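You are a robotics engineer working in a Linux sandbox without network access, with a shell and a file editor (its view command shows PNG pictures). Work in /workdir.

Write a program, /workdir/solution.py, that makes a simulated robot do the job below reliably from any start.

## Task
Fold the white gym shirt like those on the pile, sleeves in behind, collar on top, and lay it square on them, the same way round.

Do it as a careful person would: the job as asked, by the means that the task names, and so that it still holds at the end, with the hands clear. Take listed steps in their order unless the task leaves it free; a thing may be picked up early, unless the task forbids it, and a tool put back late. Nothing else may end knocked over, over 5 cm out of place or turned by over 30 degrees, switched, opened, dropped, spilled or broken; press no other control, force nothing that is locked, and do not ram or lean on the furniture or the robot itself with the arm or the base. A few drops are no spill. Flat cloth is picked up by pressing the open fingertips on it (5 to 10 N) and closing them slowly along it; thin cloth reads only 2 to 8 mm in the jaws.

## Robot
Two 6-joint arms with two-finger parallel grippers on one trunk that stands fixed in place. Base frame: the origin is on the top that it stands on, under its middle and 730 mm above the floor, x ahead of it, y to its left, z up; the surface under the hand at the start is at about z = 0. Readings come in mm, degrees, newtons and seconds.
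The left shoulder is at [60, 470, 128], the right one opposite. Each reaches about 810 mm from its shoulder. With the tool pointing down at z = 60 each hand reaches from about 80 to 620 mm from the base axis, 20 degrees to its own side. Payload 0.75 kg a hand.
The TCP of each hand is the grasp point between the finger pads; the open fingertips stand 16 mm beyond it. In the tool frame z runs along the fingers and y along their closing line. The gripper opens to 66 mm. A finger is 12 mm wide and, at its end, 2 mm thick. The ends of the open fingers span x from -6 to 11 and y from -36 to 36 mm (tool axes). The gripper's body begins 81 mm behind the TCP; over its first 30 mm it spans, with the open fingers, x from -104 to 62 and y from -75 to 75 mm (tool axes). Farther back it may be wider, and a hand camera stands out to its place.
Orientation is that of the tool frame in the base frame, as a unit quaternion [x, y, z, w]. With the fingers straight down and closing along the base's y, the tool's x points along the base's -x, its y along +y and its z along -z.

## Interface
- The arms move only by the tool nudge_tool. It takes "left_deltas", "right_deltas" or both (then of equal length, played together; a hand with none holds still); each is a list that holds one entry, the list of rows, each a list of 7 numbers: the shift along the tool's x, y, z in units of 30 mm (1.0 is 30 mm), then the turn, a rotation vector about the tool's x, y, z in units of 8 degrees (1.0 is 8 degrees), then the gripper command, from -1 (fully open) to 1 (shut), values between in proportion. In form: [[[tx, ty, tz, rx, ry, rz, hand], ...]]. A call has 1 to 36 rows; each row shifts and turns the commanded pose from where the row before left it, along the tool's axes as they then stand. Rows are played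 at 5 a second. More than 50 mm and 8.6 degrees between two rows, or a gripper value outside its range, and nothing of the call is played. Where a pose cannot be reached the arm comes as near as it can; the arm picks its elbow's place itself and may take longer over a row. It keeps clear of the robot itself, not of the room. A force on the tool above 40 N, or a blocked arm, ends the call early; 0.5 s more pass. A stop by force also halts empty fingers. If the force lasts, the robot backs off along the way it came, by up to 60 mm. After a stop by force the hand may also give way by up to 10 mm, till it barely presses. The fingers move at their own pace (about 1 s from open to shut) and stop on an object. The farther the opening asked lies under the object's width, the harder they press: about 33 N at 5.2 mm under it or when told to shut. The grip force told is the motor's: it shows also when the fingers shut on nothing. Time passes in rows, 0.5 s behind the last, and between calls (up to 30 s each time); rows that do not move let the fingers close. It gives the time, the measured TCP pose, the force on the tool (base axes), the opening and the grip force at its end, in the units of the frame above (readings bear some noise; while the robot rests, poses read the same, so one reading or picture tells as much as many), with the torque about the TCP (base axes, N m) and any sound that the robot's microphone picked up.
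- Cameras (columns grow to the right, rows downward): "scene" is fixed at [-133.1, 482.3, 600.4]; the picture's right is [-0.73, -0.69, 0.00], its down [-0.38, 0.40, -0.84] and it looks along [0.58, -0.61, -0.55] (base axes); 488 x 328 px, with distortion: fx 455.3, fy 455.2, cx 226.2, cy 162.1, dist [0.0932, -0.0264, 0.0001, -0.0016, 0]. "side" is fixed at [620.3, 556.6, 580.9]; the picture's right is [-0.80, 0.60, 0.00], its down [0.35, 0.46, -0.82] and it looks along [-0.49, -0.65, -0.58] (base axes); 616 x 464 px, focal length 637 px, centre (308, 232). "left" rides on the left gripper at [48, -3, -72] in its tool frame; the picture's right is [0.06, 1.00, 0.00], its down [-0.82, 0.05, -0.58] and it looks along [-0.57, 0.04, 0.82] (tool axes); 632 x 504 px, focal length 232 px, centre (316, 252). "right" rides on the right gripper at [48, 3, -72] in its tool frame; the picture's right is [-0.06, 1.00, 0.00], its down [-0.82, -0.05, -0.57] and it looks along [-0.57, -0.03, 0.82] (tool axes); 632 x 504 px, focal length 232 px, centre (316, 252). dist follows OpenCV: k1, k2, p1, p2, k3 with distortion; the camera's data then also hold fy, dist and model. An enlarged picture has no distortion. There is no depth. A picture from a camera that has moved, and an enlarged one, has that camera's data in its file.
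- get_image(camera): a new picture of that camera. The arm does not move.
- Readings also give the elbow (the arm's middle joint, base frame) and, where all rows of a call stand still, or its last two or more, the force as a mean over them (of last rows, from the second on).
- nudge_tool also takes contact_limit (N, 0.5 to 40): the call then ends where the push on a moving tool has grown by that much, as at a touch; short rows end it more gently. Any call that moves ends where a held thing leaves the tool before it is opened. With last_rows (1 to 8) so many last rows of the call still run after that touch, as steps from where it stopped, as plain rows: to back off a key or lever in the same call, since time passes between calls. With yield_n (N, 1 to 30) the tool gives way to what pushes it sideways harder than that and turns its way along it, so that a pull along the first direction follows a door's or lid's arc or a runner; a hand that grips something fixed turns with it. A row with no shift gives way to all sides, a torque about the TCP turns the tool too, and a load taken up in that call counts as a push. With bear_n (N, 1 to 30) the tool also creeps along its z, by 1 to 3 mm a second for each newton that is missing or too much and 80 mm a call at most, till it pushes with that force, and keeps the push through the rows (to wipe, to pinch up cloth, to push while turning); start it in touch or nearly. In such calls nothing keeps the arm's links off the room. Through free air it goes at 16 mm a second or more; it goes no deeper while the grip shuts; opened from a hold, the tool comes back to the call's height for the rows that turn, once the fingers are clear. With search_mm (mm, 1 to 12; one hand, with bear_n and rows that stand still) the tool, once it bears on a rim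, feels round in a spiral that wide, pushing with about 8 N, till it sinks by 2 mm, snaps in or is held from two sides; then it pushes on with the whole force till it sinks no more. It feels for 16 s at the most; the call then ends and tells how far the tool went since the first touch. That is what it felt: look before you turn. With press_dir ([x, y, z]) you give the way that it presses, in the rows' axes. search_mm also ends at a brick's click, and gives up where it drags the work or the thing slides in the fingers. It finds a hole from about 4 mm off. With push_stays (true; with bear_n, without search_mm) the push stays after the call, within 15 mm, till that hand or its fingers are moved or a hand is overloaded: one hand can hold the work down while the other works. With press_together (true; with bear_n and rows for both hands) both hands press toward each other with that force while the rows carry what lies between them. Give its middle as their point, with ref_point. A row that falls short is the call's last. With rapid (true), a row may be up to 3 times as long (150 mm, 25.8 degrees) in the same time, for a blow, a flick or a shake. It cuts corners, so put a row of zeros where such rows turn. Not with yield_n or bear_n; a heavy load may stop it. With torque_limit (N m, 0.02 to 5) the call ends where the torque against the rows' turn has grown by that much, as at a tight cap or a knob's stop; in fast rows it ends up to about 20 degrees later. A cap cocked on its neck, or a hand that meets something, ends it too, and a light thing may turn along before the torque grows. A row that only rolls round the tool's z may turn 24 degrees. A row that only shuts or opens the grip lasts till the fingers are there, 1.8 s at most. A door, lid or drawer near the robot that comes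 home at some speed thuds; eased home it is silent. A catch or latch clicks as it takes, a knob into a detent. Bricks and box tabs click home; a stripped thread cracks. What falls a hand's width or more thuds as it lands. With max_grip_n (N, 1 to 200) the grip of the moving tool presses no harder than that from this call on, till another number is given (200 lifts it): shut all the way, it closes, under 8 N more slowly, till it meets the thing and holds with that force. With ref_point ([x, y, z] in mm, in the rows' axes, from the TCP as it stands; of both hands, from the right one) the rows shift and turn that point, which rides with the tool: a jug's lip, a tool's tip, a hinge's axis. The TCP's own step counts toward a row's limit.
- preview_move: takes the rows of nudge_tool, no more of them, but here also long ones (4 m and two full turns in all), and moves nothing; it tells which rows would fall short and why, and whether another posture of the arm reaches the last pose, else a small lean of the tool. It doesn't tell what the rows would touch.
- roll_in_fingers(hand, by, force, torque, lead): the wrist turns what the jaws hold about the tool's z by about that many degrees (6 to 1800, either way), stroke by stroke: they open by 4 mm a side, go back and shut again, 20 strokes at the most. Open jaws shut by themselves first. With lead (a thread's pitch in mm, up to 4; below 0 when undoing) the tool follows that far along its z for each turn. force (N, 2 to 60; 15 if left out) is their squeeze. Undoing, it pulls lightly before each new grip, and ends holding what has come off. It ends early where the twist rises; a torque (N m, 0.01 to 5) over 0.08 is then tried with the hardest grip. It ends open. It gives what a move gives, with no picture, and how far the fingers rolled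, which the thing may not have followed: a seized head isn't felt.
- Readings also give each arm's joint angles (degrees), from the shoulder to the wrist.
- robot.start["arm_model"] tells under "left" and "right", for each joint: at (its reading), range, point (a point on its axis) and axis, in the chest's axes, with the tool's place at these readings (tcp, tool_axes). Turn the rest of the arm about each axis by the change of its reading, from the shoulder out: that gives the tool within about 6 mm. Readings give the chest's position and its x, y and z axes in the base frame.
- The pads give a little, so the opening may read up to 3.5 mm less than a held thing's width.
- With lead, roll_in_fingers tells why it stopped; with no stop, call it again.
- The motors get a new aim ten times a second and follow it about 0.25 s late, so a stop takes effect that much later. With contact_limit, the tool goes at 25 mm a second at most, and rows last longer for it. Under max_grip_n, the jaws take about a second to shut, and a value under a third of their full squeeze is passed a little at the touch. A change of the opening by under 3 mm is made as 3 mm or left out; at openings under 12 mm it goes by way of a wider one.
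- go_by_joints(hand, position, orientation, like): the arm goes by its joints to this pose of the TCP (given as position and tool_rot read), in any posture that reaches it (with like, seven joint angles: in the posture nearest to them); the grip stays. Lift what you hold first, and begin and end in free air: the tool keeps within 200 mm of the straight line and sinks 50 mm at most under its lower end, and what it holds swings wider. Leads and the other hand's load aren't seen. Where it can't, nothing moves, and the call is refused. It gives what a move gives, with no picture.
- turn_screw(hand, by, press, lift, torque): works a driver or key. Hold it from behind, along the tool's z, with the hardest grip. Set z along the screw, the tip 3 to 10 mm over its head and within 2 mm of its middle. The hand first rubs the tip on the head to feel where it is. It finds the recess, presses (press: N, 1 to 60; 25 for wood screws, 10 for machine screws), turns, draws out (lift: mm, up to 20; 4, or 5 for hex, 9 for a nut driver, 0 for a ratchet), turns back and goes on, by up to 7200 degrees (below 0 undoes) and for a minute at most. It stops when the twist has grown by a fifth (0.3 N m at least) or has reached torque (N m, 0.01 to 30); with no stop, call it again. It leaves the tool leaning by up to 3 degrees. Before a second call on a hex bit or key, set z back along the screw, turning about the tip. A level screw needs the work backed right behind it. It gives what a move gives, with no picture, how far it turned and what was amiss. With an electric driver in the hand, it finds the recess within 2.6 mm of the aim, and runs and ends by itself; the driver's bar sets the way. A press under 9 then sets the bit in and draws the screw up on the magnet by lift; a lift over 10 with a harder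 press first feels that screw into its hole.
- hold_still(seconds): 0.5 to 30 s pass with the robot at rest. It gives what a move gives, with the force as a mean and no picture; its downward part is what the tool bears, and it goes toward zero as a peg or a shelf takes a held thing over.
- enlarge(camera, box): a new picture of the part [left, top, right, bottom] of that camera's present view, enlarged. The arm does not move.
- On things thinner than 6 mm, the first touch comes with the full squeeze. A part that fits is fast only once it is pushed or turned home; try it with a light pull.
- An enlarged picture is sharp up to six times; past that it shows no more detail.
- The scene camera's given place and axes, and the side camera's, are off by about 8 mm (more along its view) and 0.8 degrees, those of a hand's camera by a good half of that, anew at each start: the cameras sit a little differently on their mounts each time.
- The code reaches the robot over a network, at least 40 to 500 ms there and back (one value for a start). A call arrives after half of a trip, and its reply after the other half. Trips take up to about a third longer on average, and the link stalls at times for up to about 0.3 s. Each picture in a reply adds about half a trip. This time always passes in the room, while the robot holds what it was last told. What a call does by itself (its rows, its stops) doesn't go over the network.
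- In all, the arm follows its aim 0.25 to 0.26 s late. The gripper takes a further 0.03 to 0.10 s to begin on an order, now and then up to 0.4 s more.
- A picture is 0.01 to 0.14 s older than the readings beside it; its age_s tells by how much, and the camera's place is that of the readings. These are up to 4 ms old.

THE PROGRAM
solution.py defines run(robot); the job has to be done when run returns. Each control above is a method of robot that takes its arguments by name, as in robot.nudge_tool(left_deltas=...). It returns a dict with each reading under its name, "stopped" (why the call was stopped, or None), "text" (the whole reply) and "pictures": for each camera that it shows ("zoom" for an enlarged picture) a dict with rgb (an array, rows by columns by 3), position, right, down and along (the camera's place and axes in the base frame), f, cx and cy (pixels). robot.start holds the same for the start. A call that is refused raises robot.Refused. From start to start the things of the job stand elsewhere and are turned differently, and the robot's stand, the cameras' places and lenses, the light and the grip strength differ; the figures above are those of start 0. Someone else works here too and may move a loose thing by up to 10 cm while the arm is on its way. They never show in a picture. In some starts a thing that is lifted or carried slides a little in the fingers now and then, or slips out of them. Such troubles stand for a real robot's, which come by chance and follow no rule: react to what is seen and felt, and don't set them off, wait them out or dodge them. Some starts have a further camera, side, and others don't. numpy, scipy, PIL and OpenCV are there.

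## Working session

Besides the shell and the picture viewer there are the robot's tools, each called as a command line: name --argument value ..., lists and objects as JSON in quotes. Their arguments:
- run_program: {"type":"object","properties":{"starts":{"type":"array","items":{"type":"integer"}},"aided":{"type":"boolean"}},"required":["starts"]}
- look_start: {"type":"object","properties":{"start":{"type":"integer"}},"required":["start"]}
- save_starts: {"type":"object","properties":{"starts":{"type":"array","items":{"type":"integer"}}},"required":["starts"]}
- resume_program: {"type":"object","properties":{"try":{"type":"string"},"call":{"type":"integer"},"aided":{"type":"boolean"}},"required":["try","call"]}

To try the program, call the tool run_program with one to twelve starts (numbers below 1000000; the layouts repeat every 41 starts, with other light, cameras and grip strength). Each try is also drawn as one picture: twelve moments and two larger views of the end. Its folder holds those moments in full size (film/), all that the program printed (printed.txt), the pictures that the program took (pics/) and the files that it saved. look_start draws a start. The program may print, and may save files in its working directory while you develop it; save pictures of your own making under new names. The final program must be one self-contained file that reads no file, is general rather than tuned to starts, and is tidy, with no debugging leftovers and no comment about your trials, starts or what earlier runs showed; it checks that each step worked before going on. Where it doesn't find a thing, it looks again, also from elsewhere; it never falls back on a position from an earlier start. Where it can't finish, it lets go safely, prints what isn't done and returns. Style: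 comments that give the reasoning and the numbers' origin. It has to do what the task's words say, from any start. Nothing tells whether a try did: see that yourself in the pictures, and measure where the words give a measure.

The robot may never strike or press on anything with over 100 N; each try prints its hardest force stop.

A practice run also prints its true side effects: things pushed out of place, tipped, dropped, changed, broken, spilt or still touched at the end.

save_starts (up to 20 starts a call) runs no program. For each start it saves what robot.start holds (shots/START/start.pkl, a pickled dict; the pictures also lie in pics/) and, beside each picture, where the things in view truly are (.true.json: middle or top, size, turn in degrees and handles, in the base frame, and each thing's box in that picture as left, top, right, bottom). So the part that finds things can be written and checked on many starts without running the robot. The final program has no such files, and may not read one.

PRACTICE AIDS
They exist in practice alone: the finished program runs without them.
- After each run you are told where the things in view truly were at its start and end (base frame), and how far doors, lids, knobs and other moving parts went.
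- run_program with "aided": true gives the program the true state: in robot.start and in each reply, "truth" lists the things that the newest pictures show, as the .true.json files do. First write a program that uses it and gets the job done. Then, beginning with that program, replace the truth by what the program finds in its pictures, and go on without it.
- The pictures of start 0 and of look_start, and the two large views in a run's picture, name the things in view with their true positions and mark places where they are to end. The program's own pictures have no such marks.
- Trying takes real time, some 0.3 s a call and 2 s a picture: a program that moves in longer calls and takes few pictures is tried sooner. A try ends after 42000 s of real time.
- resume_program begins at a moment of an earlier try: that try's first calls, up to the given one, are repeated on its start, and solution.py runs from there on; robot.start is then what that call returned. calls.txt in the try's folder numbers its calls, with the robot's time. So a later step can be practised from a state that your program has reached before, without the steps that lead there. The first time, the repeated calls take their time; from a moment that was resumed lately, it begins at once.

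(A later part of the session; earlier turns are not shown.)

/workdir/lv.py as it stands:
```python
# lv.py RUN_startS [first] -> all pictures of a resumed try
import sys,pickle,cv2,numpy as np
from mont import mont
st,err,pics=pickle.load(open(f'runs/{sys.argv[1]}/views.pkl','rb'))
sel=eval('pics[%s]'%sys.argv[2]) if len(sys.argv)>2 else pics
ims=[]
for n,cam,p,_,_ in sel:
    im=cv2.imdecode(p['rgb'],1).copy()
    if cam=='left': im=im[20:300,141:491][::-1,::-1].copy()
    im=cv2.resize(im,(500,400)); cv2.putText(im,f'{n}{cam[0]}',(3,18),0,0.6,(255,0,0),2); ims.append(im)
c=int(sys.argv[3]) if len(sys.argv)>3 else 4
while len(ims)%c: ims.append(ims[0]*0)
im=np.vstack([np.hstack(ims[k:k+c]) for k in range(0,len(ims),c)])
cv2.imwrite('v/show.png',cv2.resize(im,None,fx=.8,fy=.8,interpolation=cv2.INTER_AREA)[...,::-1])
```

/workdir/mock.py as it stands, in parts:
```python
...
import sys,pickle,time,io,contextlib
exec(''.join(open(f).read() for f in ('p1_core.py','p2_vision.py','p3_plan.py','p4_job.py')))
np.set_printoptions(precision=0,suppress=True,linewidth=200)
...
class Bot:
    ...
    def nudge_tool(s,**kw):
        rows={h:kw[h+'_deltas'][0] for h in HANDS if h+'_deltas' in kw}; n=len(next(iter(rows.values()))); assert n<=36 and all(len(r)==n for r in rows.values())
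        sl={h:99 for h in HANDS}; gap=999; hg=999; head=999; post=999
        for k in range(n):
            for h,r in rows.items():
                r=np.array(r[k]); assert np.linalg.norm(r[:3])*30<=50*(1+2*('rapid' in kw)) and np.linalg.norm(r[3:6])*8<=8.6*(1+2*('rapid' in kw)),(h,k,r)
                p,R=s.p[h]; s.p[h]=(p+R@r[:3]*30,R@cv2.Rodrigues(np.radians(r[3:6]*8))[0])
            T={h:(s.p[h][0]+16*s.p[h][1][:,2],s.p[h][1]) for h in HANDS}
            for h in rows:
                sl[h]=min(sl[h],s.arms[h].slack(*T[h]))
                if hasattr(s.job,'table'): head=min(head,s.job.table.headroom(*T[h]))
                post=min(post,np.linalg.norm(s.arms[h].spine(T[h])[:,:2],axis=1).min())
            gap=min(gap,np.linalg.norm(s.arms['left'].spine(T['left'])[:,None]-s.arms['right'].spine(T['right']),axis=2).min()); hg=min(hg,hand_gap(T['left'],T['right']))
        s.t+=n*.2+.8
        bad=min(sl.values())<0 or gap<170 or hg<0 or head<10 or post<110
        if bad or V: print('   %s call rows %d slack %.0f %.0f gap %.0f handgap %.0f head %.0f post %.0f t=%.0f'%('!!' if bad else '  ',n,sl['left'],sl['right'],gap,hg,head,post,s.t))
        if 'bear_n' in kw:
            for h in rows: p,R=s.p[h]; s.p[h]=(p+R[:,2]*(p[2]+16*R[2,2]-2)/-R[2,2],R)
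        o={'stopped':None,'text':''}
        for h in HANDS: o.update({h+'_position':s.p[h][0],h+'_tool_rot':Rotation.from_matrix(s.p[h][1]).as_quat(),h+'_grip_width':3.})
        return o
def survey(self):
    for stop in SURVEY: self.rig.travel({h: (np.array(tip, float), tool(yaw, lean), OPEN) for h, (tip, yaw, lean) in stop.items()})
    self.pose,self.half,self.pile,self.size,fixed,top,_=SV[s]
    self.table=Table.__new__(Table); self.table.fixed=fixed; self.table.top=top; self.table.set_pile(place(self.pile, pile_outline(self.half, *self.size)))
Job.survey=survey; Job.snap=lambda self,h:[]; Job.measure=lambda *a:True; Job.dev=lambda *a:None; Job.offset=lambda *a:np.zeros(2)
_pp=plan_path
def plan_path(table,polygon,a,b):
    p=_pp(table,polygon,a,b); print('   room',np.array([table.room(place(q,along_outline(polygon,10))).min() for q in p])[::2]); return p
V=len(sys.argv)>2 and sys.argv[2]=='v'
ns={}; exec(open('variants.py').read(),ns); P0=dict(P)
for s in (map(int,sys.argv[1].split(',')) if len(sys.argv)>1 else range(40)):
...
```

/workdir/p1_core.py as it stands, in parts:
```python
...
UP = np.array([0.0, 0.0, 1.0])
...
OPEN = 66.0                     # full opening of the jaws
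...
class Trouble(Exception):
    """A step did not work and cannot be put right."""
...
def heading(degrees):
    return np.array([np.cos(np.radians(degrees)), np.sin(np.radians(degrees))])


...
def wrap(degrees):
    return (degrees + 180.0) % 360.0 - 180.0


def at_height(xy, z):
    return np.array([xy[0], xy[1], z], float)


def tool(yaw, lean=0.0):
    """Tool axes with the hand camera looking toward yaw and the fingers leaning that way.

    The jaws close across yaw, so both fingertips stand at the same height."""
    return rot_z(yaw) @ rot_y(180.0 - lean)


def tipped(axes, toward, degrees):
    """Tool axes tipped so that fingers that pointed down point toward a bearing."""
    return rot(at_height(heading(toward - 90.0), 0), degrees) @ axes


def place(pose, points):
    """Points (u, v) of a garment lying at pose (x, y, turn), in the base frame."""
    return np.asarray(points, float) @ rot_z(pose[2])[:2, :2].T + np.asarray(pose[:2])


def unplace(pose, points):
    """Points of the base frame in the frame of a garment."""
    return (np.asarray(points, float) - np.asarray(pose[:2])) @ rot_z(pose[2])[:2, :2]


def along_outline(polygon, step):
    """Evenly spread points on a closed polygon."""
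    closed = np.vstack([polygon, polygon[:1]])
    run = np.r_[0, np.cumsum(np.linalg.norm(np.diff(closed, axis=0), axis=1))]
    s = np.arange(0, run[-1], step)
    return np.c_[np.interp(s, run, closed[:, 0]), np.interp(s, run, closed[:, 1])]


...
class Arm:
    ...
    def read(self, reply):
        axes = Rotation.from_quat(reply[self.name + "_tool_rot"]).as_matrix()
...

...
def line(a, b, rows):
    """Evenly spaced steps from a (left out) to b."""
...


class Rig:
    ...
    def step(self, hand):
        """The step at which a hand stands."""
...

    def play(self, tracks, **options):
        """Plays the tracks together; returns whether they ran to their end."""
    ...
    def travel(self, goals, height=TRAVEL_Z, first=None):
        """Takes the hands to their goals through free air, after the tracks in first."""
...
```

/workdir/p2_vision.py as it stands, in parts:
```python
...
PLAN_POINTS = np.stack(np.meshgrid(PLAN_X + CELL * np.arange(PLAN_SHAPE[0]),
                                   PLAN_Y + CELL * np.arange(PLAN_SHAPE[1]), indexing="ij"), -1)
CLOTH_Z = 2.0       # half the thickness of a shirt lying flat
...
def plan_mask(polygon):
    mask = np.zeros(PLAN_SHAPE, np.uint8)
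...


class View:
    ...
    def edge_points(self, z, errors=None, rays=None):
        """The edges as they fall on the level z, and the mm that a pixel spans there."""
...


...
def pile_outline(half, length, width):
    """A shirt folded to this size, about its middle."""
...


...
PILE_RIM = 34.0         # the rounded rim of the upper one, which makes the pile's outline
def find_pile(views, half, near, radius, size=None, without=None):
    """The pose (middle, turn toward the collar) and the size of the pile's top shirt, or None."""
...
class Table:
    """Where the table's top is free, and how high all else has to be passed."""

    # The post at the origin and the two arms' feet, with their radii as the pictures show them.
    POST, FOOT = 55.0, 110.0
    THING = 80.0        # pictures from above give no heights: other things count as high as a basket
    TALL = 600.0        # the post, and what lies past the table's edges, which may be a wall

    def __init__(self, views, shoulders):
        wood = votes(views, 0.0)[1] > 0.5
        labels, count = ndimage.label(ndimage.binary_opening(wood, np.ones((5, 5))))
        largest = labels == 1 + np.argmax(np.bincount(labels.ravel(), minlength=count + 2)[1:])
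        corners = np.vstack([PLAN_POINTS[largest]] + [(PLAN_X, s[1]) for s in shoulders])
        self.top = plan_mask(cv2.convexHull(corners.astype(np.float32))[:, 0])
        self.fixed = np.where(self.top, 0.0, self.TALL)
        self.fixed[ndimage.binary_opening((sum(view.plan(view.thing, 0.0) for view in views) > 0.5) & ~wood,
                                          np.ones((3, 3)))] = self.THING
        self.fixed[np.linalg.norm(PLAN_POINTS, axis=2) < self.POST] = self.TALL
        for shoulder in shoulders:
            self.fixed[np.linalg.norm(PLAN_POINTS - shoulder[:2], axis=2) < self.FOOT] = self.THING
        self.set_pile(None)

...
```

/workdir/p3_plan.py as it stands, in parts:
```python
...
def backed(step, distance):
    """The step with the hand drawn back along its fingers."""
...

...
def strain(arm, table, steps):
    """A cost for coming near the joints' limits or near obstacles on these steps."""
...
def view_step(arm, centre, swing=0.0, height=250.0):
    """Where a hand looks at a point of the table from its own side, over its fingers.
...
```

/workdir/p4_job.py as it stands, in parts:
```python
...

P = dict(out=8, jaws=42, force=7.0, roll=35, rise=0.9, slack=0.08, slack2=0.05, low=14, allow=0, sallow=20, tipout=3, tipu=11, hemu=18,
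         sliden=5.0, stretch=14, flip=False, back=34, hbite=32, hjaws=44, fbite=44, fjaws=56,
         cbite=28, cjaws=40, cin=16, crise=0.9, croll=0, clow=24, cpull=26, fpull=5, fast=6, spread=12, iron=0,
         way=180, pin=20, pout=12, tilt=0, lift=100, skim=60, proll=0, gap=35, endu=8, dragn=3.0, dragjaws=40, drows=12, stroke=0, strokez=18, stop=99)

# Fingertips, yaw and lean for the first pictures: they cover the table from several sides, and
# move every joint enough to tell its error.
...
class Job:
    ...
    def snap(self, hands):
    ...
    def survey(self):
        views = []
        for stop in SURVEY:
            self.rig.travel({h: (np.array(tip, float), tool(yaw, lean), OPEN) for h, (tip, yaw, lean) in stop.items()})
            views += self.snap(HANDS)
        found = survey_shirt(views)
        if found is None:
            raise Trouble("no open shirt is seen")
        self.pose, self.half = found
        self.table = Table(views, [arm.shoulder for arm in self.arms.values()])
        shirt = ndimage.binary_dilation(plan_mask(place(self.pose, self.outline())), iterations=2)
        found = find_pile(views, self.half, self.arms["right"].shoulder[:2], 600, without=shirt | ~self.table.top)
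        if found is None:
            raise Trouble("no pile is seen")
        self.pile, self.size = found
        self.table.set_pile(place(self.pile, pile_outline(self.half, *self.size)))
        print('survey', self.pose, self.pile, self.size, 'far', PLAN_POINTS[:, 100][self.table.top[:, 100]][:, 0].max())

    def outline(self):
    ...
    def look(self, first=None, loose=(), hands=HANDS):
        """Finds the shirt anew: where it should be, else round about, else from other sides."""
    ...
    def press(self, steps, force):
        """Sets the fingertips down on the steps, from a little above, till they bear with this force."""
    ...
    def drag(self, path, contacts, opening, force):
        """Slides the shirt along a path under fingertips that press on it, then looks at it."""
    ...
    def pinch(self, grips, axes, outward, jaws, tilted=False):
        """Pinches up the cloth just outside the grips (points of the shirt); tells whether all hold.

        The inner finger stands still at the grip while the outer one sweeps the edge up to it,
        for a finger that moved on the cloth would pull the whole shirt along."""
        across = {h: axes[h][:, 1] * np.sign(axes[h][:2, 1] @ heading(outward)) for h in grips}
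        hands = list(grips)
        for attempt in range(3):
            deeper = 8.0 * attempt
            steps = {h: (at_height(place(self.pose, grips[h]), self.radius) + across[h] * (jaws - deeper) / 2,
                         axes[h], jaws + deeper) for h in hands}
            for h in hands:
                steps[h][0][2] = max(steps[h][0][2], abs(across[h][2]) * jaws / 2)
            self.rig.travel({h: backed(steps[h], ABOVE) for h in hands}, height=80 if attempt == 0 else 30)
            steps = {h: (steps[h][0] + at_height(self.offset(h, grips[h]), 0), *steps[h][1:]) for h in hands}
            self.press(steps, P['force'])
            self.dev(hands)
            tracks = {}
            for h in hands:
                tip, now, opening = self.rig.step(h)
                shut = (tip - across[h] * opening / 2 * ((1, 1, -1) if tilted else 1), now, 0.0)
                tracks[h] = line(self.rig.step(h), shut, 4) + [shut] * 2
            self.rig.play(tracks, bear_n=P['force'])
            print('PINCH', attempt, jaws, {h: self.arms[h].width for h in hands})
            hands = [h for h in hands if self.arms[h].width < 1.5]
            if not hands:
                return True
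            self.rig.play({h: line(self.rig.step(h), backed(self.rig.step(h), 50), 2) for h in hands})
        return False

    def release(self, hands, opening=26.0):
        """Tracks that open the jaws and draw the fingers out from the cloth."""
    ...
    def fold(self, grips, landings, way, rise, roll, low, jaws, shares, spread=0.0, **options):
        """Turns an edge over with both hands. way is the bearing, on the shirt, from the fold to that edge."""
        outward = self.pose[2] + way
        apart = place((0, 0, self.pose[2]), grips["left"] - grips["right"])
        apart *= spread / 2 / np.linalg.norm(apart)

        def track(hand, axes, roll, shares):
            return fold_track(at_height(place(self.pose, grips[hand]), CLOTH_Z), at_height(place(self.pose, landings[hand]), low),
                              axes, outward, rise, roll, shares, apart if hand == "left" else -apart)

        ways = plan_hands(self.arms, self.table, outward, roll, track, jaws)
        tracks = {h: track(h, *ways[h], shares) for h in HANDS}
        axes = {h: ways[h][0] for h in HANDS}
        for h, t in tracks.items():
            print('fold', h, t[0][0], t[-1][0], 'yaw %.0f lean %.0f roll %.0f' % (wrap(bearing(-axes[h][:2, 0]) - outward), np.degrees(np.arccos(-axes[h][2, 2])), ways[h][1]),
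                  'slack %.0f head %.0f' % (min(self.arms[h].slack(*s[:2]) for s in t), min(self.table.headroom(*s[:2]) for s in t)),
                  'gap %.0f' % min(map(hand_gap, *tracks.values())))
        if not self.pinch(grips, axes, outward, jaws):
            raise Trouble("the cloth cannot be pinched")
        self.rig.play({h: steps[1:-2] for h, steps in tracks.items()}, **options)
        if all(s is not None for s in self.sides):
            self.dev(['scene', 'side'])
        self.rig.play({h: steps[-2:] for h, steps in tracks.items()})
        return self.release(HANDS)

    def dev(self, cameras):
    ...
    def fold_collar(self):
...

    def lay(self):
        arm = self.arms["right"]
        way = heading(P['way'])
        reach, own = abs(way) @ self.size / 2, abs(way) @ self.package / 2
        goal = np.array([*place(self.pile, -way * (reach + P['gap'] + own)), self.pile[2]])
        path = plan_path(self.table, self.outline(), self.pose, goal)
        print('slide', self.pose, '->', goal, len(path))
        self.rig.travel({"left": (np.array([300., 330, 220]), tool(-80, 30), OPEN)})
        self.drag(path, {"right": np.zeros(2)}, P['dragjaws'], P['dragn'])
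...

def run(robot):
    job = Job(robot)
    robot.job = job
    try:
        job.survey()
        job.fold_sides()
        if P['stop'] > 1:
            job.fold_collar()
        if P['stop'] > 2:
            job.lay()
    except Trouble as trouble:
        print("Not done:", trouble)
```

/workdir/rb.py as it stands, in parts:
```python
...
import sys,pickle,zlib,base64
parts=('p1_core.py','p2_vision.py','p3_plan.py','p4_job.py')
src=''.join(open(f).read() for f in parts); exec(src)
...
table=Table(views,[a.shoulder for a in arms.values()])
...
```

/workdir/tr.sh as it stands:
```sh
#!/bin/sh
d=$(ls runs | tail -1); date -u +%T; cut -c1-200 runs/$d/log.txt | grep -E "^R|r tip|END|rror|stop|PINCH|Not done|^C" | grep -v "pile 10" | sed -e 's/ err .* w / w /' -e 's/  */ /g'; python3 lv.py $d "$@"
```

View /workdir/v/show.png

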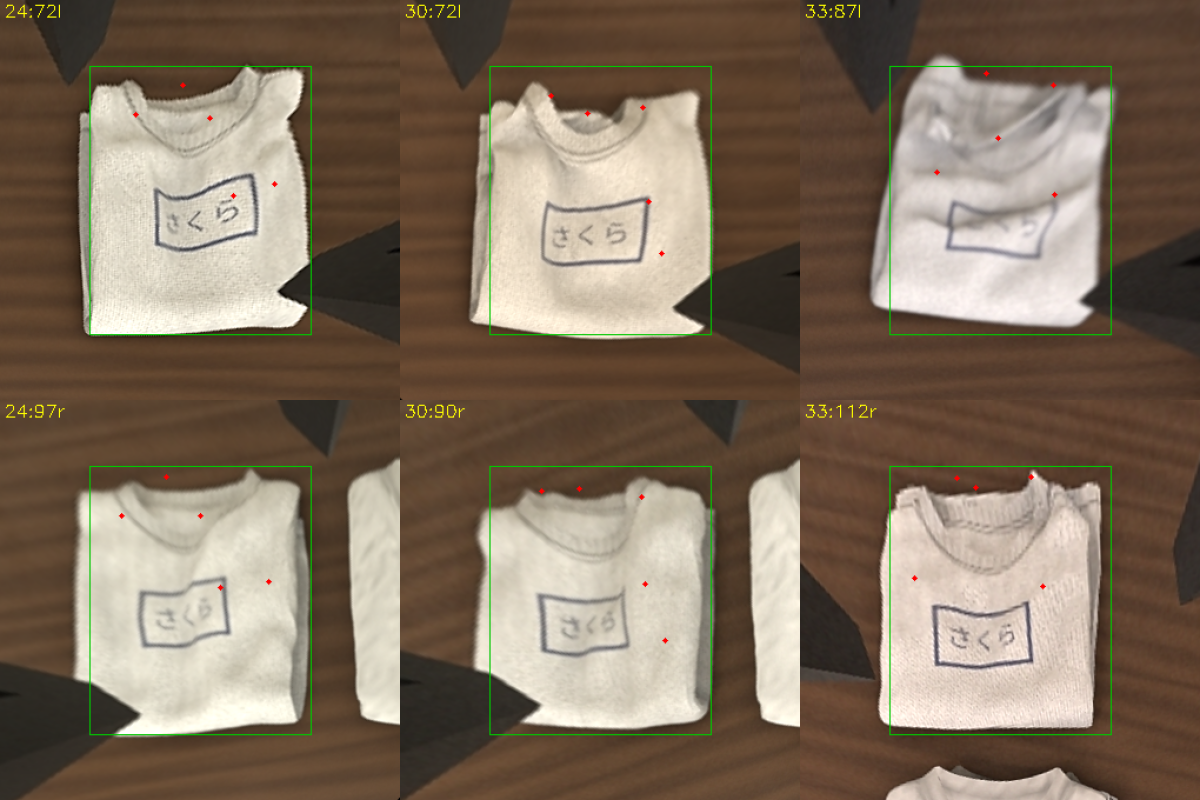

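```bash
cd /workdir && cp p4_job.py old_p4_run014.py && python3 - <<'E'
s=open('p4_job.py').read()
a=s.index("    def lay(self):"); b=s.index("def run(robot):")
new='''    def look_at_pile(self):
        """Finds the pile anew, for it may have been moved meanwhile."""
        shirt = ndimage.binary_dilation(plan_mask(place(self.pose, self.outline())), iterations=2)
        views = []
        for swing in (0, 25, -25):
            self.rig.travel({"right": view_step(self.arms["right"], self.pile[:2], swing)})
            views += self.snap(["right"])
            found = find_pile(views, self.half, self.pile[:2], 160, self.size, shirt)
            if found is not None:
                pose = found[0]
                # One picture tells the collar's end less surely than the survey did.
                pose[2] = self.pile[2] + wrap(2 * (pose[2] - self.pile[2])) / 2
                print('pile', self.pile, '->', pose)
                self.set_pile(pose)
                return
        raise Trouble("the pile is no longer seen")

    def set_pile(self, pose):
        self.pile = pose
        self.table.set_pile(place(pose, pile_outline(self.half, *self.size)))

    def beside(self, way):
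        """The pose, square to the pile, from which the folded shirt is drawn onto it toward way."""
        along = heading(way)
        return np.array([*place(self.pile, -along * (abs(along) @ (self.size + self.package) / 2 + P['gap'])), self.pile[2]])

    def bring_beside(self):
        """Slides the folded shirt up to the pile, on a side where there is room; returns the way to draw it."""
        self.look_at_pile()
        rim = along_outline(self.outline(), 20.0)
        room = {way: min(self.table.room(place(self.beside(way), rim)).min(), 25) for way in P['ways']}
        way = max(room, key=room.get)
        print('room', room)
        for attempt in range(4):
            goal = self.beside(way)
            off = unplace((0, 0, goal[2] + way), self.pose[:2] - goal[:2])
            print('beside', off, wrap(self.pose[2] - goal[2]))
            if attempt == 3 or (abs(off) < (12, 7)).all() and abs(wrap(self.pose[2] - goal[2])) < 2.5:
                break
            self.drag(plan_path(self.table, self.outline(), self.pose, goal), {"right": np.zeros(2)}, P['dragjaws'], P['dragn'])
        return way

    def hold(self, way, turn, tilt):
        """Tool axes whose jaws close along way, the leading finger lowest."""
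        return tipped(tool(turn + way + 90 if way == -90 else turn + 90), turn + way + 180, tilt)

    def take_edge(self, way):
        """Pinches up the edge that faces the pile and lifts it, with both halves of the shirt."""
        arm, along = self.arms["right"], heading(way)
        for attempt in range(3):
            bite = P['pin'] + 4 * attempt
            grip = along * (abs(along) @ self.package / 2 - bite)
            jaws = min((bite + P['pout']) / np.cos(np.radians(P['tilt'])), OPEN - 8)
            if not self.pinch({"right": grip}, {"right": self.hold(way, self.pose[2], P['tilt'])}, self.pose[2] + way, jaws, True):
                break
            self.dev(['right'])
            down = self.rig.step("right")
            self.rig.play({"right": line(down, (down[0] + 70 * UP, *down[1:]), 4)})
            # A lower half that was left behind still covers the table where the edge lay.
            view, = self.snap(["right"])
            spots = np.stack(np.meshgrid(np.arange(2, 15, 3.0), np.arange(15, 36, 5.0)), -1)
            spots = down[0][:2] + spots[..., :1] * heading(self.pose[2] + way) + spots[..., 1:] * down[1][:2, 0]
            spots = np.dstack([spots, np.full(spots.shape[:2], CLOTH_Z)])
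            print('under', view.sample(view.cloth, spots).mean(), view.sample(view.table, spots).mean())
            if way == 180 or view.sample(view.cloth, spots).mean() < 0.5:
                return bite
            back = (at_height(place(self.pose, grip + along * bite / 2), 2 * self.radius), *down[1:])
            self.rig.play({"right": line(self.rig.step("right"), back, 3)})
            self.look(self.release(["right"]), True, ["right"])
        raise Trouble("the folded shirt cannot be taken by its edge")

    def given_way(self, way):
        """How far the white that the right hand sees reaches past the pile's place toward way."""
        view, = self.snap(["right"])
        frame = (*self.pile[:2], self.pile[2] + way)
        points = unplace(frame, view.edge_points(PILE_RIM)[0])
        out = unplace(frame, view.edge_points(PILE_RIM, rays=view.rays + view.outward)[0]) - points
        past = points[:, 0] - abs(heading(way)) @ self.size / 2
        facing = (out[:, 0] > abs(out[:, 1])) & (past > -15) & (past < 70) & (abs(points[:, 1]) < 80)
        print('given', facing.sum(), np.percentile(past[facing], (20, 50, 80)) if facing.any() else '')
        return float(np.median(past[facing])) if facing.sum() > 10 else None

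    def draw_on(self, way, bite):
        arm, along = self.arms["right"], heading(way)
        reach, own = abs(along) @ self.size / 2, abs(along) @ self.package / 2

        def over(s, z, tilt=P['tilt']):
            return at_height(place(self.pile, along * s), z), self.hold(way, self.pile[2], tilt), 0.0

        def pull(*corners):
            track = [self.rig.step("right")]
            for corner in corners:
                track += line(track[-1], corner, int(np.linalg.norm(corner[0] - track[-1][0]) / 28) + 1)
            self.rig.play({"right": track[1:]})

        end = (own if way == -90 else reach) - P['endu' if way == -90 else 'ende'] - (bite - P['pin']) / 2
        tilt = min((P['proll'], 15, 0), key=lambda t: strain(arm, self.table, [over(end + 30, P['skim'], t), backed(over(end + 30, P['skim'], t), 55)]) + (1 - t / 45))
        s0 = unplace(self.pile, arm.pose[0][:2]) @ along
        pull(over(s0 + 25, P['lift']), over(45 - reach, P['lift']), over(95 - reach, P['skim'] + 4), over(end - 25, P['skim'], tilt))
        shift = 0.0
        for short in (10, 0):
            shift = max(self.given_way(way) or shift, 0)
            self.report('pull')
            if short:
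                pull(over(end + shift - short, P['skim'], tilt))
            else:
                pull(over(end + shift, P['skim'] - 8, tilt))
        self.dev(['right']); self.report('down')
        self.rig.travel({"right": self.over_pile()}, first=self.release(["right"], 30.0), height=150)

    def over_pile(self):
        return view_step(self.arms["right"], self.pile[:2])

    def nudge_back(self, way):
        arm, along = self.arms["right"], heading(way)
        shift = self.given_way(way)
        self.report('laid')
        if shift is None or shift < 8:
            return
        home = abs(along) @ self.size / 2 + P['touch']

        def at(s, axes):
            return at_height(place(self.pile, along * s), 30), axes, OPEN

        holds = [tool(self.pile[2] + way + 180, lean) for lean in (25, 15, 5)] + [tool(self.pile[2] + way, -lean) for lean in (25, 15, 5)]
        axes = min(holds, key=lambda axes: 10 * -axes[2, 2] + strain(arm, self.table, [at(home, axes), at(home + shift + 25, axes),
                                                                     backed(at(home + shift + 25, axes), 70)]))
        start = at(home + shift + 25, axes)
        self.rig.travel({"right": (start[0] + 70 * UP, *start[1:])}, height=130)
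        self.rig.play({"right": line(self.rig.step("right"), start, 3)})
        self.rig.play({"right": line(self.rig.step("right"), at(home + shift + 8, axes), 1) + line(at(home + shift + 8, axes), at(home, axes), 4)})
        self.dev(['right']); self.report('pushed')
        self.rig.travel({"right": self.over_pile()}, first={"right": line(self.rig.step("right"), at(home + 30, axes), 2)}, height=130)
        self.given_way(way)
        self.report('end')

    def report(self, tag):
        for t in getattr(self.robot, 'truth', None) or []:
            if 'neck' in t:
                print('R', tag, 'shirt c', unplace(self.pile, t['centre'][:2]).round(), t['centre'][2], 'corners', [[*unplace(self.pile, c[:2]).round().astype(int).tolist(), int(c[2])] for c in t['corners']], 'top', t['top_z'], 'neck', unplace(self.pile, t['neck'][:2]).round(), t['neck'][2])
            elif 'folded' in t['name']:
                print('R', tag, 'pile', t['centre'][2], unplace(self.pile, t['centre'][:2]).round(), 'turn %.1f' % wrap(t['yaw'] + 90 - self.pile[2]))

    def lay(self):
        self.rig.travel({"left": (np.array([300., 330, 220]), tool(-80, 30), OPEN)})
        way = self.bring_beside()
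        self.report('beside')
        self.draw_on(way, self.take_edge(way))
        self.nudge_back(way)
        self.rig.travel({"left": (np.array([*(self.pile[:2] + (60, 440)), 170]), tool(-100, 50), OPEN)})
        self.dev(['left', 'scene'])


'''
s=s[:a]+new+s[b:]
a=s.index("P = dict("); b=s.index("# Fingertips, yaw and lean")
s=s[:a]+'''P = dict(out=8, jaws=42, force=7.0, roll=35, rise=0.9, slack=0.08, slack2=0.05, low=14, allow=0, sallow=20, tipout=3, tipu=11, hemu=18,
         sliden=5.0, stretch=14, flip=False, back=34, hbite=32, hjaws=44, fbite=44, fjaws=56,
         cbite=28, cjaws=40, cin=16, crise=1.0, croll=0, clow=24, cpull=26, fpull=5, fast=3, spread=22, iron=1,
         ways=(-90, 180), pin=34, pout=12, tilt=27, lift=108, skim=68, proll=35, gap=35, endu=18, ende=12, dragn=3.0, dragjaws=58, touch=10, stop=99)

'''+s[b:]
s=s.replace("""            self.press(steps, P['force'])
            self.dev(hands)
""","""            self.press(steps, P['force'] + 2 * tilted)
""")
s=s.replace("""        self.table.set_pile(place(self.pile, pile_outline(self.half, *self.size)))
        print('survey'""","""        self.set_pile(self.pile)
        print('survey'""")
open('p4_job.py','w').write(s)
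m=open('mock.py').read()
m=m.replace("Job.survey=survey;","""class FV:
    cloth=table=None
    def sample(s,a,b): return np.zeros(1)
def lap(self): self.rig.travel({'right':view_step(self.arms['right'],self.pile[:2])})
Job.look_at_pile=lap; Job.given_way=lambda s,w:30.; Job.report=lambda *a:None
Job.survey=survey;""").replace("Job.snap=lambda self,h:[];","Job.snap=lambda self,h:[FV()];")
open('mock.py','w').write(m)
open('variants.py','w').write("VAR={}\n")
E
nproc; (for g in 0,1,2,3,4,5,6,7,8,9 10,11,12,13,14,15,16,17,18,19 20,21,22,23,24,25,26,27,28,29 30,31,32,33,34,35,36,37,38,39; do python3 mock.py $g > v/mock_${g%%,*}.txt 2>&1 & done; wait); cat v/mock_0.txt v/mock_10.txt v/mock_20.txt v/mock_30.txt | grep -E "^==|!!|^room|Error|Trace|Not done" | sed -e 's/np.float64//g' | tr '\n' ' ' | sed 's/==/\n==/g' | cut -c1-420
```

```text
2

== 0 room {-90: 25, 180: 25}    !! call rows 6 slack 99 16 gap 644 handgap 497 head 1 post 398 t=130    !! call rows 10 slack 99 28 gap 760 handgap 573 head -409 post 459 t=143    !! call rows 3 slack 99 26 gap 878 handgap 698 head -479 post 472 t=144    !! call rows 5 slack 99 25 gap 841 handgap 656 head -449 post 476 t=146 
== 1 room {-90: 25, 180: (-20.0)}    !! call rows 6 slack 99 33 gap 711 handgap 560 head 1 post 460 t=129 
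== 2 room {-90: 25, 180: 25}    !! call rows 6 slack 99 6 gap 581 handgap 434 head 1 post 268 t=130 
== 3 room {-90: 25, 180: 25}    !! call rows 6 slack 99 20 gap 746 handgap 591 head 1 post 465 t=130    !! call rows 12 slack 99 26 gap 842 handgap 660 head -409 post 458 t=144    !! call rows 3 slack 99 30 gap 893 handgap 798 head -479 post 483 t=145    !! call rows 5 slack 99 26 gap 892 handgap 754 head -479 post 487 t=147    !! call rows 16 slack 99 24 gap 832 handgap 653 head -479 post 458 t=151 
== 4 room {-90: 25, 180: 25}    !! call rows 6 slack 99 9 gap 592 handgap 447 head 1 post 337 t=131 
== 5 room {-90: 25, 180: 25}    !! call rows 6 slack 99 17 gap 674 handgap 524 head 1 post 427 t=130    !! call rows 1 slack 99 29 gap 856 handgap 701 head -443 post 475 t=137    !! call rows 10 slack 99 25 gap 772 handgap 587 head -443 post 463 t=140    !! call rows 11 slack 99 28 gap 782 handgap 597 head -409 post 465 t=143    !! call rows 3 slack 99 27 gap 889 handgap 727 head -479 post 474 t=144    !! call rows 5
== 6 room {-90: 25, 180: (-28.0)}    !! call rows 6 slack 99 31 gap 714 handgap 564 head 1 post 460 t=132    !! call rows 13 slack 99 46 gap 707 handgap 547 head -356 post 465 t=137    !! call rows 2 slack 99 48 gap 858 handgap 715 head -435 post 495 t=138    !! call rows 1 slack 99 47 gap 875 handgap 748 head -443 post 507 t=139    !! call rows 11 slack 99 32 gap 812 handgap 631 head -443 post 473 t=142    !! call r
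== 7 room {-90: 25, 180: (12.0)}    !! call rows 6 slack 99 6 gap 638 handgap 484 head 1 post 403 t=130 
== 8 room {-90: 25, 180: 25}    !! call rows 6 slack 99 18 gap 626 handgap 469 head 1 post 314 t=130 
== 9    !! call rows 10 slack 22 -2 gap 375 handgap 211 head 999 post 274 t=3 room {-90: 25, 180: (-4.0)}    !! call rows 6 slack 99 20 gap 606 handgap 459 head 1 post 410 t=130 
== 10 room {-90: 25, 180: 25}    !! call rows 6 slack 99 5 gap 555 handgap 408 head 1 post 308 t=129 
== 11 room {-90: 25, 180: 25}    !! call rows 6 slack 99 2 gap 565 handgap 417 head 1 post 225 t=134 
== 12 room {-90: 25, 180: 25}    !! call rows 6 slack 99 15 gap 546 handgap 397 head 1 post 275 t=128 
== 13 room {-90: 25, 180: 25}    !! call rows 6 slack 99 14 gap 689 handgap 537 head 1 post 413 t=130    !! call rows 2 slack 99 23 gap 841 handgap 683 head -435 post 468 t=136    !! call rows 1 slack 99 22 gap 870 handgap 716 head -443 post 467 t=137    !! call rows 10 slack 99 22 gap 790 handgap 604 head -443 post 462 t=140    !! call rows 10 slack 99 26 gap 800 handgap 614 head -409 post 447 t=143    !! call rows 
== 14 room {-90: (-40.0), 180: 25}    !! call rows 6 slack 99 8 gap 601 handgap 435 head 1 post 370 t=129 
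== 15    !! call rows 10 slack 22 -4 gap 302 handgap 144 head 999 post 320 t=3 room {-90: 25, 180: 25}    !! call rows 6 slack 99 23 gap 599 handgap 448 head 1 post 346 t=131 
== 16 room {-90: 25, 180: 25}    !! call rows 6 slack 99 17 gap 572 handgap 420 head 1 post 291 t=130 
== 17 room {-90: (8.94427190999916), 180: 25}    !! call rows 6 slack 99 15 gap 665 handgap 510 head 1 post 344 t=131 
== 18 room {-90: 25, 180: (4.0)}    !! call rows 6 slack 99 23 gap 659 handgap 515 head 1 post 426 t=131    !! call rows 12 slack 99 31 gap 777 handgap 591 head -409 post 465 t=144    !! call rows 3 slack 99 39 gap 882 handgap 718 head -479 post 493 t=146    !! call rows 5 slack 99 37 gap 852 handgap 676 head -479 post 489 t=148    !! call rows 15 slack 99 30 gap 772 handgap 586 head -479 post 461 t=151 
== 19 room {-90: 25, 180: 25}    !! call rows 6 slack 99 2 gap 576 handgap 431 head 1 post 282 t=132 
== 20 room {-90: 25, 180: 25}    !! call rows 6 slack 99 18 gap 680 handgap 523 head 1 post 362 t=131    !! call rows 2 slack 99 24 gap 830 handgap 669 head -435 post 471 t=137    !! call rows 1 slack 99 24 gap 860 handgap 702 head -443 post 471 t=138    !! call rows 10 slack 99 22 gap 785 handgap 597 head -443 post 456 t=141    !! call rows 12 slack 99 24 gap 789 handgap 601 head -409 post 462 t=144    !! call rows 
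== 21    !! call rows 12 slack 29 19 gap 281 handgap 97 head 119 post 109 t=22 room {-90: 25, 180: 25}    !! call rows 6 slack 99 12 gap 557 handgap 412 head 1 post 343 t=130 
== 22 room {-90: 25, 180: 25}    !! call rows 6 slack 99 17 gap 663 handgap 517 head 1 post 391 t=131    !! call rows 11 slack 99 27 gap 775 handgap 589 head -409 post 464 t=144    !! call rows 3 slack 99 27 gap 887 handgap 721 head -479 post 474 t=145    !! call rows 5 slack 99 25 gap 858 handgap 679 head -479 post 478 t=147    !! call rows 15 slack 99 25 gap 767 handgap 580 head -479 post 455 t=151 
== 23 room {-90: 25, 180: (12.0)}    !! call rows 6 slack 99 8 gap 631 handgap 477 head 1 post 412 t=128 
== 24 room {-90: 25, 180: (-4.0)}    !! call rows 6 slack 99 25 gap 638 handgap 481 head 1 post 436 t=130 
== 25 room {-90: 25, 180: (-52.0)}    !! call rows 6 slack 99 14 gap 721 handgap 565 head 1 post 457 t=132    !! call rows 13 slack 99 23 gap 713 handgap 546 head -449 post 462 t=137    !! call rows 2 slack 99 25 gap 863 handgap 702 head -435 post 467 t=139    !! call rows 1 slack 99 24 gap 881 handgap 733 head -443 post 467 t=140    !! call rows 10 slack 99 24 gap 808 handgap 625 head -443 post 458 t=142    !! call 
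== 26 room {-90: 25, 180: 25}    !! call rows 6 slack 99 22 gap 670 handgap 516 head 1 post 444 t=129 
== 27 room {-90: 25, 180: 25}    !! call rows 6 slack 99 22 gap 687 handgap 533 head 1 post 399 t=131    !! call rows 2 slack 99 32 gap 840 handgap 682 head -435 post 475 t=137    !! call rows 1 slack 99 32 gap 866 handgap 715 head -443 post 478 t=138    !! call rows 10 slack 99 24 gap 786 handgap 600 head -443 post 466 t=141    !! call rows 13 slack 99 26 gap 792 handgap 606 head -409 post 469 t=144    !! call rows 
== 28 room {-90: (-20.0), 180: 25}    !! call rows 6 slack 99 9 gap 621 handgap 458 head 1 post 363 t=129 
== 29 room {-90: 25, 180: 25}    !! call rows 6 slack 99 36 gap 712 handgap 553 head 1 post 452 t=131    !! call rows 16 slack 99 33 gap 808 handgap 625 head -409 post 473 t=145    !! call rows 3 slack 99 41 gap 886 handgap 755 head -479 post 539 t=146 
== 30 room {-90: 25, 180: (-96.0)}    !! call rows 6 slack 99 16 gap 752 handgap 594 head 1 post 470 t=131    !! call rows 13 slack 99 26 gap 744 handgap 576 head -476 post 471 t=136    !! call rows 2 slack 99 28 gap 878 handgap 725 head -435 post 470 t=137    !! call rows 1 slack 99 27 gap 888 handgap 756 head -443 post 471 t=138    !! call rows 10 slack 99 25 gap 829 handgap 650 head -443 post 457 t=141    !! call 
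== 31 room {-90: 25, 180: (-24.0)}    !! call rows 6 slack 99 20 gap 597 handgap 442 head 1 post 414 t=129 
== 32 room {-90: 25, 180: 25}    !! call rows 6 slack 99 3 gap 526 handgap 378 head 1 post 244 t=130 
== 33 room {-90: 25, 180: 25}    !! call rows 6 slack 99 16 gap 604 handgap 454 head 1 post 324 t=132 
== 34    !! call rows 10 slack 18 -1 gap 404 handgap 250 head 999 post 321 t=3    !! call rows 8 slack 11 -20 gap 210 handgap -1 head 58 post 99 t=81    !! call rows 3 slack 7 -11 gap 185 handgap -23 head 29 post 98 t=83    !! call rows 5 slack 7 -8 gap 185 handgap -23 head 40 post 98 t=85    !! call rows 6 slack 7 -2 gap 182 handgap -27 head 26 post 102 t=87    !! call rows 9 slack 14 -20 gap 192 handgap -17 head 11
== 35 room {-90: 25, 180: (-24.0)}    !! call rows 6 slack 99 26 gap 656 handgap 515 head 1 post 436 t=129    !! call rows 12 slack 99 34 gap 779 handgap 594 head -409 post 466 t=142    !! call rows 3 slack 99 42 gap 879 handgap 718 head -479 post 502 t=143    !! call rows 5 slack 99 40 gap 848 handgap 675 head -479 post 494 t=145    !! call rows 16 slack 99 33 gap 776 handgap 591 head -479 post 462 t=149 
== 36 room {-90: (-46.647615158762406), 180: 25}    !! call rows 6 slack 99 6 gap 589 handgap 422 head 1 post 342 t=129 
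== 37 room {-90: 25, 180: 25}    !! call rows 6 slack 99 3 gap 556 handgap 414 head 1 post 241 t=131 
== 38 room {-90: 25, 180: 25}    !! call rows 6 slack 99 11 gap 601 handgap 457 head 1 post 346 t=130 
== 39 room {-90: 25, 180: 25}    !! call rows 6 slack 99 16 gap 625 handgap 481 head 1 post 383 t=129 
```

```bash
cd /workdir && python3 - <<'E'
s=open('p4_job.py').read()
s=s.replace("""        self.dev(['scene', 'side'])
        for u in (45, -35)[:P['iron']]:""","""        self.dev(['scene', 'side'])

    def iron(self):
        for u in (45, -35)[:P['iron']]:""")
s=s.replace("""            job.fold_collar()
""","""            job.fold_collar()
            job.iron()
""")
open('p4_job.py','w').write(s)
s=open('p2_vision.py').read()
s=s.replace("""    TALL = 600.0        # the post, and what lies past the table's edges, which may be a wall
""","""    TALL = 600.0        # the post, and the wall that the table's far edge stands against
    DROP = 1.0          # past its other edges a hand may go, but no cloth
""")
s=s.replace("""        self.fixed = np.where(self.top, 0.0, self.TALL)
""","""        self.fixed = np.where(self.top, 0.0, self.DROP)
        self.fixed[~self.top & (PLAN_POINTS[..., 0] > corners[:, 0].max() - 60)] = self.TALL
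""")
open('p2_vision.py','w').write(s)
m=open('mock.py').read()
m=m.replace("    self.table=Table.__new__(Table); self.table.fixed=fixed;","    fixed=np.where(~top&(PLAN_POINTS[...,0]<680),1.,fixed)\n    self.table=Table.__new__(Table); self.table.fixed=fixed;")
m=m.replace("p+R[:,2]*(p[2]+16*R[2,2]-2)/-R[2,2]","p+R[:,2]*(p[2]+16*R[2,2]-2-abs(R[2,1])*max(0,(1-rows[h][-1][6])*16.5))/-R[2,2]")
m=m.replace("head<10","head<-30")
open('mock.py','w').write(m)
E
cat > t_.py <<'E'
def test(job):
    job.iron()
    job.lay()
E
python3 rb.py 014 29 75 t_.py >/dev/null; python3 mock.py 29,14,17,28,36,34 | grep -v "   room"
```

```text
== 29
slide [109. 115.  -8.] -> [ 340. -112.   90.] {'left': array([375., 130.]), 'right': array([ 65., -20.])} 25
fold left [566. 220.   2.] [319. 220.  14.] yaw -90 lean 10 roll 35 slack 9 head 43 gap 142
fold right [472. -94.   2.] [392. -94.  14.] yaw 90 lean 10 roll 35 slack 15 head 43 gap 142
PINCH 0 42 {'left': 3.0, 'right': 3.0}
fold left [114. 220.   2.] [361. 220.  14.] yaw 90 lean 0 roll 35 slack 23 head 50 gap 102
fold right [208. -94.   2.] [288. -94.  14.] yaw -90 lean 0 roll 35 slack 26 head 50 gap 102
PINCH 0 42 {'left': 3.0, 'right': 3.0}
slide [ 340. -112.   90.] -> [580.   0. 180.] {'left': array([405.,   0.]), 'right': array([75.,  0.])} 23
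fold left [171.  76.   2.] [562.  87.  24.] yaw 90 lean 28 roll 0 slack 4 head 59 gap 35
fold right [171. -76.   2.] [562. -87.  24.] yaw -105 lean 20 roll 0 slack 11 head 72 gap 35
PINCH 0 40 {'right': 3.0, 'left': 3.0}
room {-90: 25, 180: 25}
beside [-85. 272.] -28.20712384612432
beside [0. 0.] 0.0
PINCH 0 51.627006931180595 {'right': 3.0}
under 0.0 0.0
cpu 3.6 sim 155
== 14
slide [115. 135.  -8.] -> [ 340. -104.   90.] {'left': array([375., 130.]), 'right': array([ 65., -40.])} 25
fold left [565. 228.   2.] [320. 228.  14.] yaw -90 lean 10 roll 35 slack 8 head 43 gap 141
fold right [473. -86.   2.] [392. -86.  14.] yaw 90 lean 10 roll 18 slack 23 head 33 gap 141
PINCH 0 42 {'left': 3.0, 'right': 3.0}
fold left [115. 228.   2.] [360. 228.  14.] yaw 90 lean 0 roll 35 slack 22 head 50 gap 103
fold right [207. -86.   2.] [288. -86.  14.] yaw -90 lean 0 roll 35 slack 25 head 50 gap 103
PINCH 0 42 {'left': 3.0, 'right': 3.0}
slide [ 340. -104.   90.] -> [580.   0. 180.] {'left': array([405.,   0.]), 'right': array([75.,  0.])} 23
fold left [172.  77.   2.] [562.  88.  24.] yaw 90 lean 28 roll 0 slack 4 head 59 gap 35
fold right [172. -77.   2.] [562. -88.  24.] yaw -105 lean 20 roll 0 slack 11 head 30 gap 35
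PINCH 0 40 {'right': 3.0, 'left': 3.0}
room {-90: np.float64(-40.0), 180: 25}
beside [ -69. -122.] -23.42336436505275
beside [0. 0.] 0.0
PINCH 0 51.627006931180595 {'right': 3.0}
under 0.0 0.0
cpu 3.5 sim 150
== 17
slide [65. 94.  7.] -> [ 340. -112.   90.] {'left': array([375., 130.]), 'right': array([  75., -100.])} 21
fold left [565. 219.   2.] [320. 219.  14.] yaw -90 lean 10 roll 35 slack 9 head 43 gap 142
fold right [473. -94.   2.] [392. -94.  14.] yaw 90 lean 10 roll 35 slack 15 head 43 gap 142
PINCH 0 42 {'left': 3.0, 'right': 3.0}
fold left [115. 219.   2.] [360. 219.  14.] yaw 90 lean 0 roll 35 slack 23 head 50 gap 102
fold right [207. -94.   2.] [288. -94.  14.] yaw -90 lean 0 roll 35 slack 26 head 50 gap 102
PINCH 0 42 {'left': 3.0, 'right': 3.0}
slide [ 340. -112.   90.] -> [580.   0. 180.] {'left': array([405.,   0.]), 'right': array([75.,  0.])} 23
fold left [172.  76.   2.] [562.  87.  24.] yaw 90 lean 28 roll 0 slack 4 head 59 gap 35
fold right [172. -76.   2.] [562. -87.  24.] yaw -105 lean 20 roll 0 slack 11 head 30 gap 35
PINCH 0 40 {'right': 3.0, 'left': 3.0}
room {-90: np.float64(8.94427190999916), 180: 25}
beside [ -58. -305.] 7.383242447656471
beside [0. 0.] 0.0
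PINCH 0 51.627006931180595 {'right': 3.0}
under 0.0 0.0
cpu 3.5 sim 154
== 28
slide [177.  84.  11.] -> [ 340. -112.   90.] {'left': array([375., 130.]), 'right': array([ 35., -20.])} 20
fold left [564. 218.   2.] [320. 218.  14.] yaw -90 lean 10 roll 35 slack 9 head 43 gap 139
fold right [472. -94.   2.] [392. -94.  14.] yaw 90 lean 10 roll 18 slack 24 head 33 gap 139
PINCH 0 42 {'left': 3.0, 'right': 3.0}
fold left [116. 218.   2.] [360. 218.  14.] yaw 90 lean 0 roll 35 slack 24 head 50 gap 101
fold right [208. -94.   2.] [288. -94.  14.] yaw -90 lean 0 roll 35 slack 26 head 50 gap 101
PINCH 0 42 {'left': 3.0, 'right': 3.0}
slide [ 340. -112.   90.] -> [580.   0. 180.] {'left': array([405.,   0.]), 'right': array([75.,  0.])} 23
fold left [173.  76.   2.] [562.  87.  24.] yaw 90 lean 28 roll 0 slack 4 head 59 gap 34
fold right [173. -76.   2.] [562. -87.  24.] yaw -105 lean 20 roll 0 slack 11 head 30 gap 34
PINCH 0 40 {'right': 3.0, 'left': 3.0}
room {-90: np.float64(-20.0), 180: 25}
beside [ -75. -179.] -13.0
beside [0. 0.] 0.0
PINCH 0 51.627006931180595 {'right': 3.0}
under 0.0 0.0
cpu 3.4 sim 151
== 36
slide [115.  65.   4.] -> [340. -96.  90.] {'left': array([375., 130.]), 'right': array([ 45., -30.])} 22
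fold left [564. 233.   2.] [320. 233.  14.] yaw -90 lean 10 roll 35 slack 8 head 43 gap 138
fold right [473. -78.   2.] [391. -78.  14.] yaw 90 lean 10 roll 18 slack 22 head 33 gap 138
PINCH 0 42 {'left': 3.0, 'right': 3.0}
fold left [116. 233.   2.] [360. 233.  14.] yaw 90 lean 0 roll 35 slack 21 head 50 gap 100
fold right [207. -78.   2.] [289. -78.  14.] yaw -90 lean 0 roll 35 slack 23 head 50 gap 100
PINCH 0 42 {'left': 3.0, 'right': 3.0}
slide [340. -96.  90.] -> [580.   0. 180.] {'left': array([405.,   0.]), 'right': array([75.,  0.])} 23
fold left [173.  76.   2.] [562.  87.  24.] yaw 90 lean 28 roll 0 slack 4 head 59 gap 34
fold right [173. -76.   2.] [562. -87.  24.] yaw -105 lean 20 roll 0 slack 11 head 30 gap 34
PINCH 0 40 {'right': 3.0, 'left': 3.0}
room {-90: np.float64(-46.647615158762406), 180: 25}
beside [-104.  -77.] -27.939188211545286
beside [0. 0.] 0.0
PINCH 0 51.627006931180595 {'right': 3.0}
under 0.0 0.0
cpu 3.5 sim 150
== 34
   !! call rows 10 slack 18 -1 gap 404 handgap 250 head 999 post 321 t=3
slide [146. 133.  -2.] -> [340. -48.  85.] {'left': array([375., 120.]), 'right': array([ 35., -60.])} 22
fold left [592. 261.   2.] [350. 282.  14.] yaw -90 lean 20 roll 18 slack 8 head 64 gap 179
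fold right [473. -42.   2.] [395. -35.  14.] yaw 90 lean 20 roll 18 slack 18 head 22 gap 179
PINCH 0 42 {'left': 3.0, 'right': 3.0}
fold left [145. 300.   2.] [387. 279.  14.] yaw 90 lean 0 roll 35 slack 11 head 19 gap 101
fold right [210. -19.   2.] [288. -25.  14.] yaw -90 lean 0 roll 35 slack 16 head 50 gap 101
PINCH 0 42 {'left': 3.0, 'right': 3.0}
slide [340. -48.  85.] -> [532.  48. 160.] {'left': array([405.,   0.]), 'right': array([65.,  0.])} 19
fold left [177. 259.   2.] [544. 137.  24.] yaw 105 lean 20 roll 0 slack 8 head 72 gap -21
fold right [124. 115.   2.] [484. -28.  24.] yaw -90 lean 0 roll 0 slack -52 head 99 gap -21
   !! call rows 8 slack 11 -20 gap 210 handgap -1 head 58 post 99 t=81
   !! call rows 3 slack 7 -11 gap 185 handgap -23 head 29 post 98 t=83
   !! call rows 5 slack 7 -8 gap 185 handgap -23 head 40 post 98 t=85
   !! call rows 6 slack 7 -2 gap 182 handgap -27 head 26 post 102 t=87
PINCH 0 40 {'right': 3.0, 'left': 3.0}
   !! call rows 9 slack 14 -20 gap 192 handgap -17 head 116 post 122 t=89
   !! call rows 2 slack 20 -20 gap 224 handgap 14 head 94 post 366 t=90
   !! call rows 13 slack 15 -20 gap 224 handgap 14 head 94 post 323 t=94
room {-90: np.float64(-36.0), 180: 25}
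beside [ -59. -138.] -42.19730340804449
beside [0. 0.] 0.0
PINCH 0 51.627006931180595 {'right': 3.0}
under 0.0 0.0
cpu 3.6 sim 152
```

resume_program --try "014_start29" --call 75 --aided true

```text
start 29: the program ran to its end; ended at 205 s after 56 calls; force stops 0; side effects: none; picture: runs/019_start29/film.png
truly, at the start (base frame, mm): white gym shirt middle [339.0, 84.0, 2.0], its own corners (two of the hem, then the upper outer ends) [[87.0, -49.0, 2.0], [132.0, 281.0, 2.0], [487.0, 319.0, 3.0], [419.0, -181.0, 3.0]], the middle of its top edge [540.0, 57.0, 2.0], 100% lying open; peg basket middle [362.0, 520.0, 35.0], turned -90.0 degrees; folded gym shirt middle [401.0, -396.0, 31.0], turned -62.0 degrees; folded gym shirt middle [413.0, -401.0, 10.0], turned -65.0 degrees
truly, at the end (base frame, mm): white gym shirt middle [401.0, -402.0, 55.0], its own corners (two of the hem, then the upper outer ends) [[447.0, -326.0, 51.0], [480.0, -408.0, 54.0], [466.0, -405.0, 48.0], [445.0, -427.0, 62.0]], the middle of its top edge [517.0, -373.0, 44.0], 30% lying open; folded gym shirt middle [413.0, -401.0, 31.0], turned -60.0 degrees; folded gym shirt middle [420.0, -405.0, 10.0], turned -64.0 degrees
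```

```bash
cd /workdir && sed -i 's/|^C"/|^C|^given|^under|^beside|^room|^pile|^measure"/; s/|r tip|/|/' tr.sh && ./tr.sh -12: 4
```

```text
22:13:50
measure [485. -17.5 -4.2] [226.4 198.4] -> [488.7 -1.1 -2.1 229.7 199.8] borne 0.98
pile [ 399.1 -395.9 26.8] -> [ 399.3 -399.3 27.8]
room {-90: 25, 180: 25}
beside [-83. 264.5] -29.815388525858083
measure [ 293.2 -197.8 27.8] [229.7 199.8] -> [ 306.1 -175.7 22.5 230. 197.8] borne 0.96
beside [-14.5 21.7] -5.2605554036605895
measure [ 293.7 -198.7 27.8] [230. 197.8] -> [ 295.3 -194.2 22.8 230.4 198.5] borne 0.98
beside [-2.8 3.5] -4.953185253544319
measure [ 293.5 -198.3 27.8] [230.4 198.5] -> [ 294.1 -195.5 21.9 230.9 198.7] borne 0.98
beside [-2.2 1.8] -5.878649815608725
R beside shirt c [ -9. 229.] 12.0 corners [[110, 306, 11], [-94, 333, 21], [-117, 144, 18], [100, 126, 10]] top 36.0 neck [109. 211.] 2.0
R beside pile 31.0 [3. 2.] turn 0.2
PINCH 0 51.627006931180595 {'right': 6.4}
under 0.23191406 0.7149219
given 84 [17.8 18.2 19. ]
R pull shirt c [-4. 26.] 51.0 corners [[109, 105, 33], [-94, 120, 18], [-82, -66, 64], [97, -53, 44]] top 96.0 neck [107. 9.] 46.0
R pull pile 31.0 [ 7. -19.] turn 3.2
given 79 [34.2 34.8 36.9]
R pull shirt c [-2. -4.] 54.0 corners [[112, 76, 51], [-92, 98, 42], [-83, -96, 63], [96, -88, 52]] top 89.0 neck [111. -22.] 48.0
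R pull pile 31.0 [ 8. -36.] turn 4.2
R down shirt c [ -3. -32.] 55.0 corners [[110, 50, 47], [-89, 76, 61], [-88, -122, 63], [103, -113, 43]] top 80.0 neck [115. -54.] 48.0
R down pile 31.0 [ 8. -36.] turn 4.2
given 17 [57.5 62.8 69. ]
R laid shirt c [ -3. -32.] 55.0 corners [[110, 50, 46], [-89, 76, 60], [-88, -121, 63], [103, -114, 43]] top 79.0 neck [115. -54.] 45.0
R laid pile 31.0 [ 8. -36.] turn 4.2
R pushed shirt c [ 0. -3.] 55.0 corners [[116, 73, 46], [-82, 107, 60], [-87, -90, 64], [104, -90, 43]] top 79.0 neck [116. -32.] 44.0
R pushed pile 31.0 [12. -9.] turn 2.2
given 29 [24.6 32.1 36.6]
R end shirt c [ 0. -3.] 55.0 corners [[116, 74, 46], [-82, 107, 60], [-87, -90, 63], [104, -90, 43]] top 78.0 neck [116. -32.] 44.0
R end pile 31.0 [11. -8.] turn 2.2
END t=204 wall=864
```

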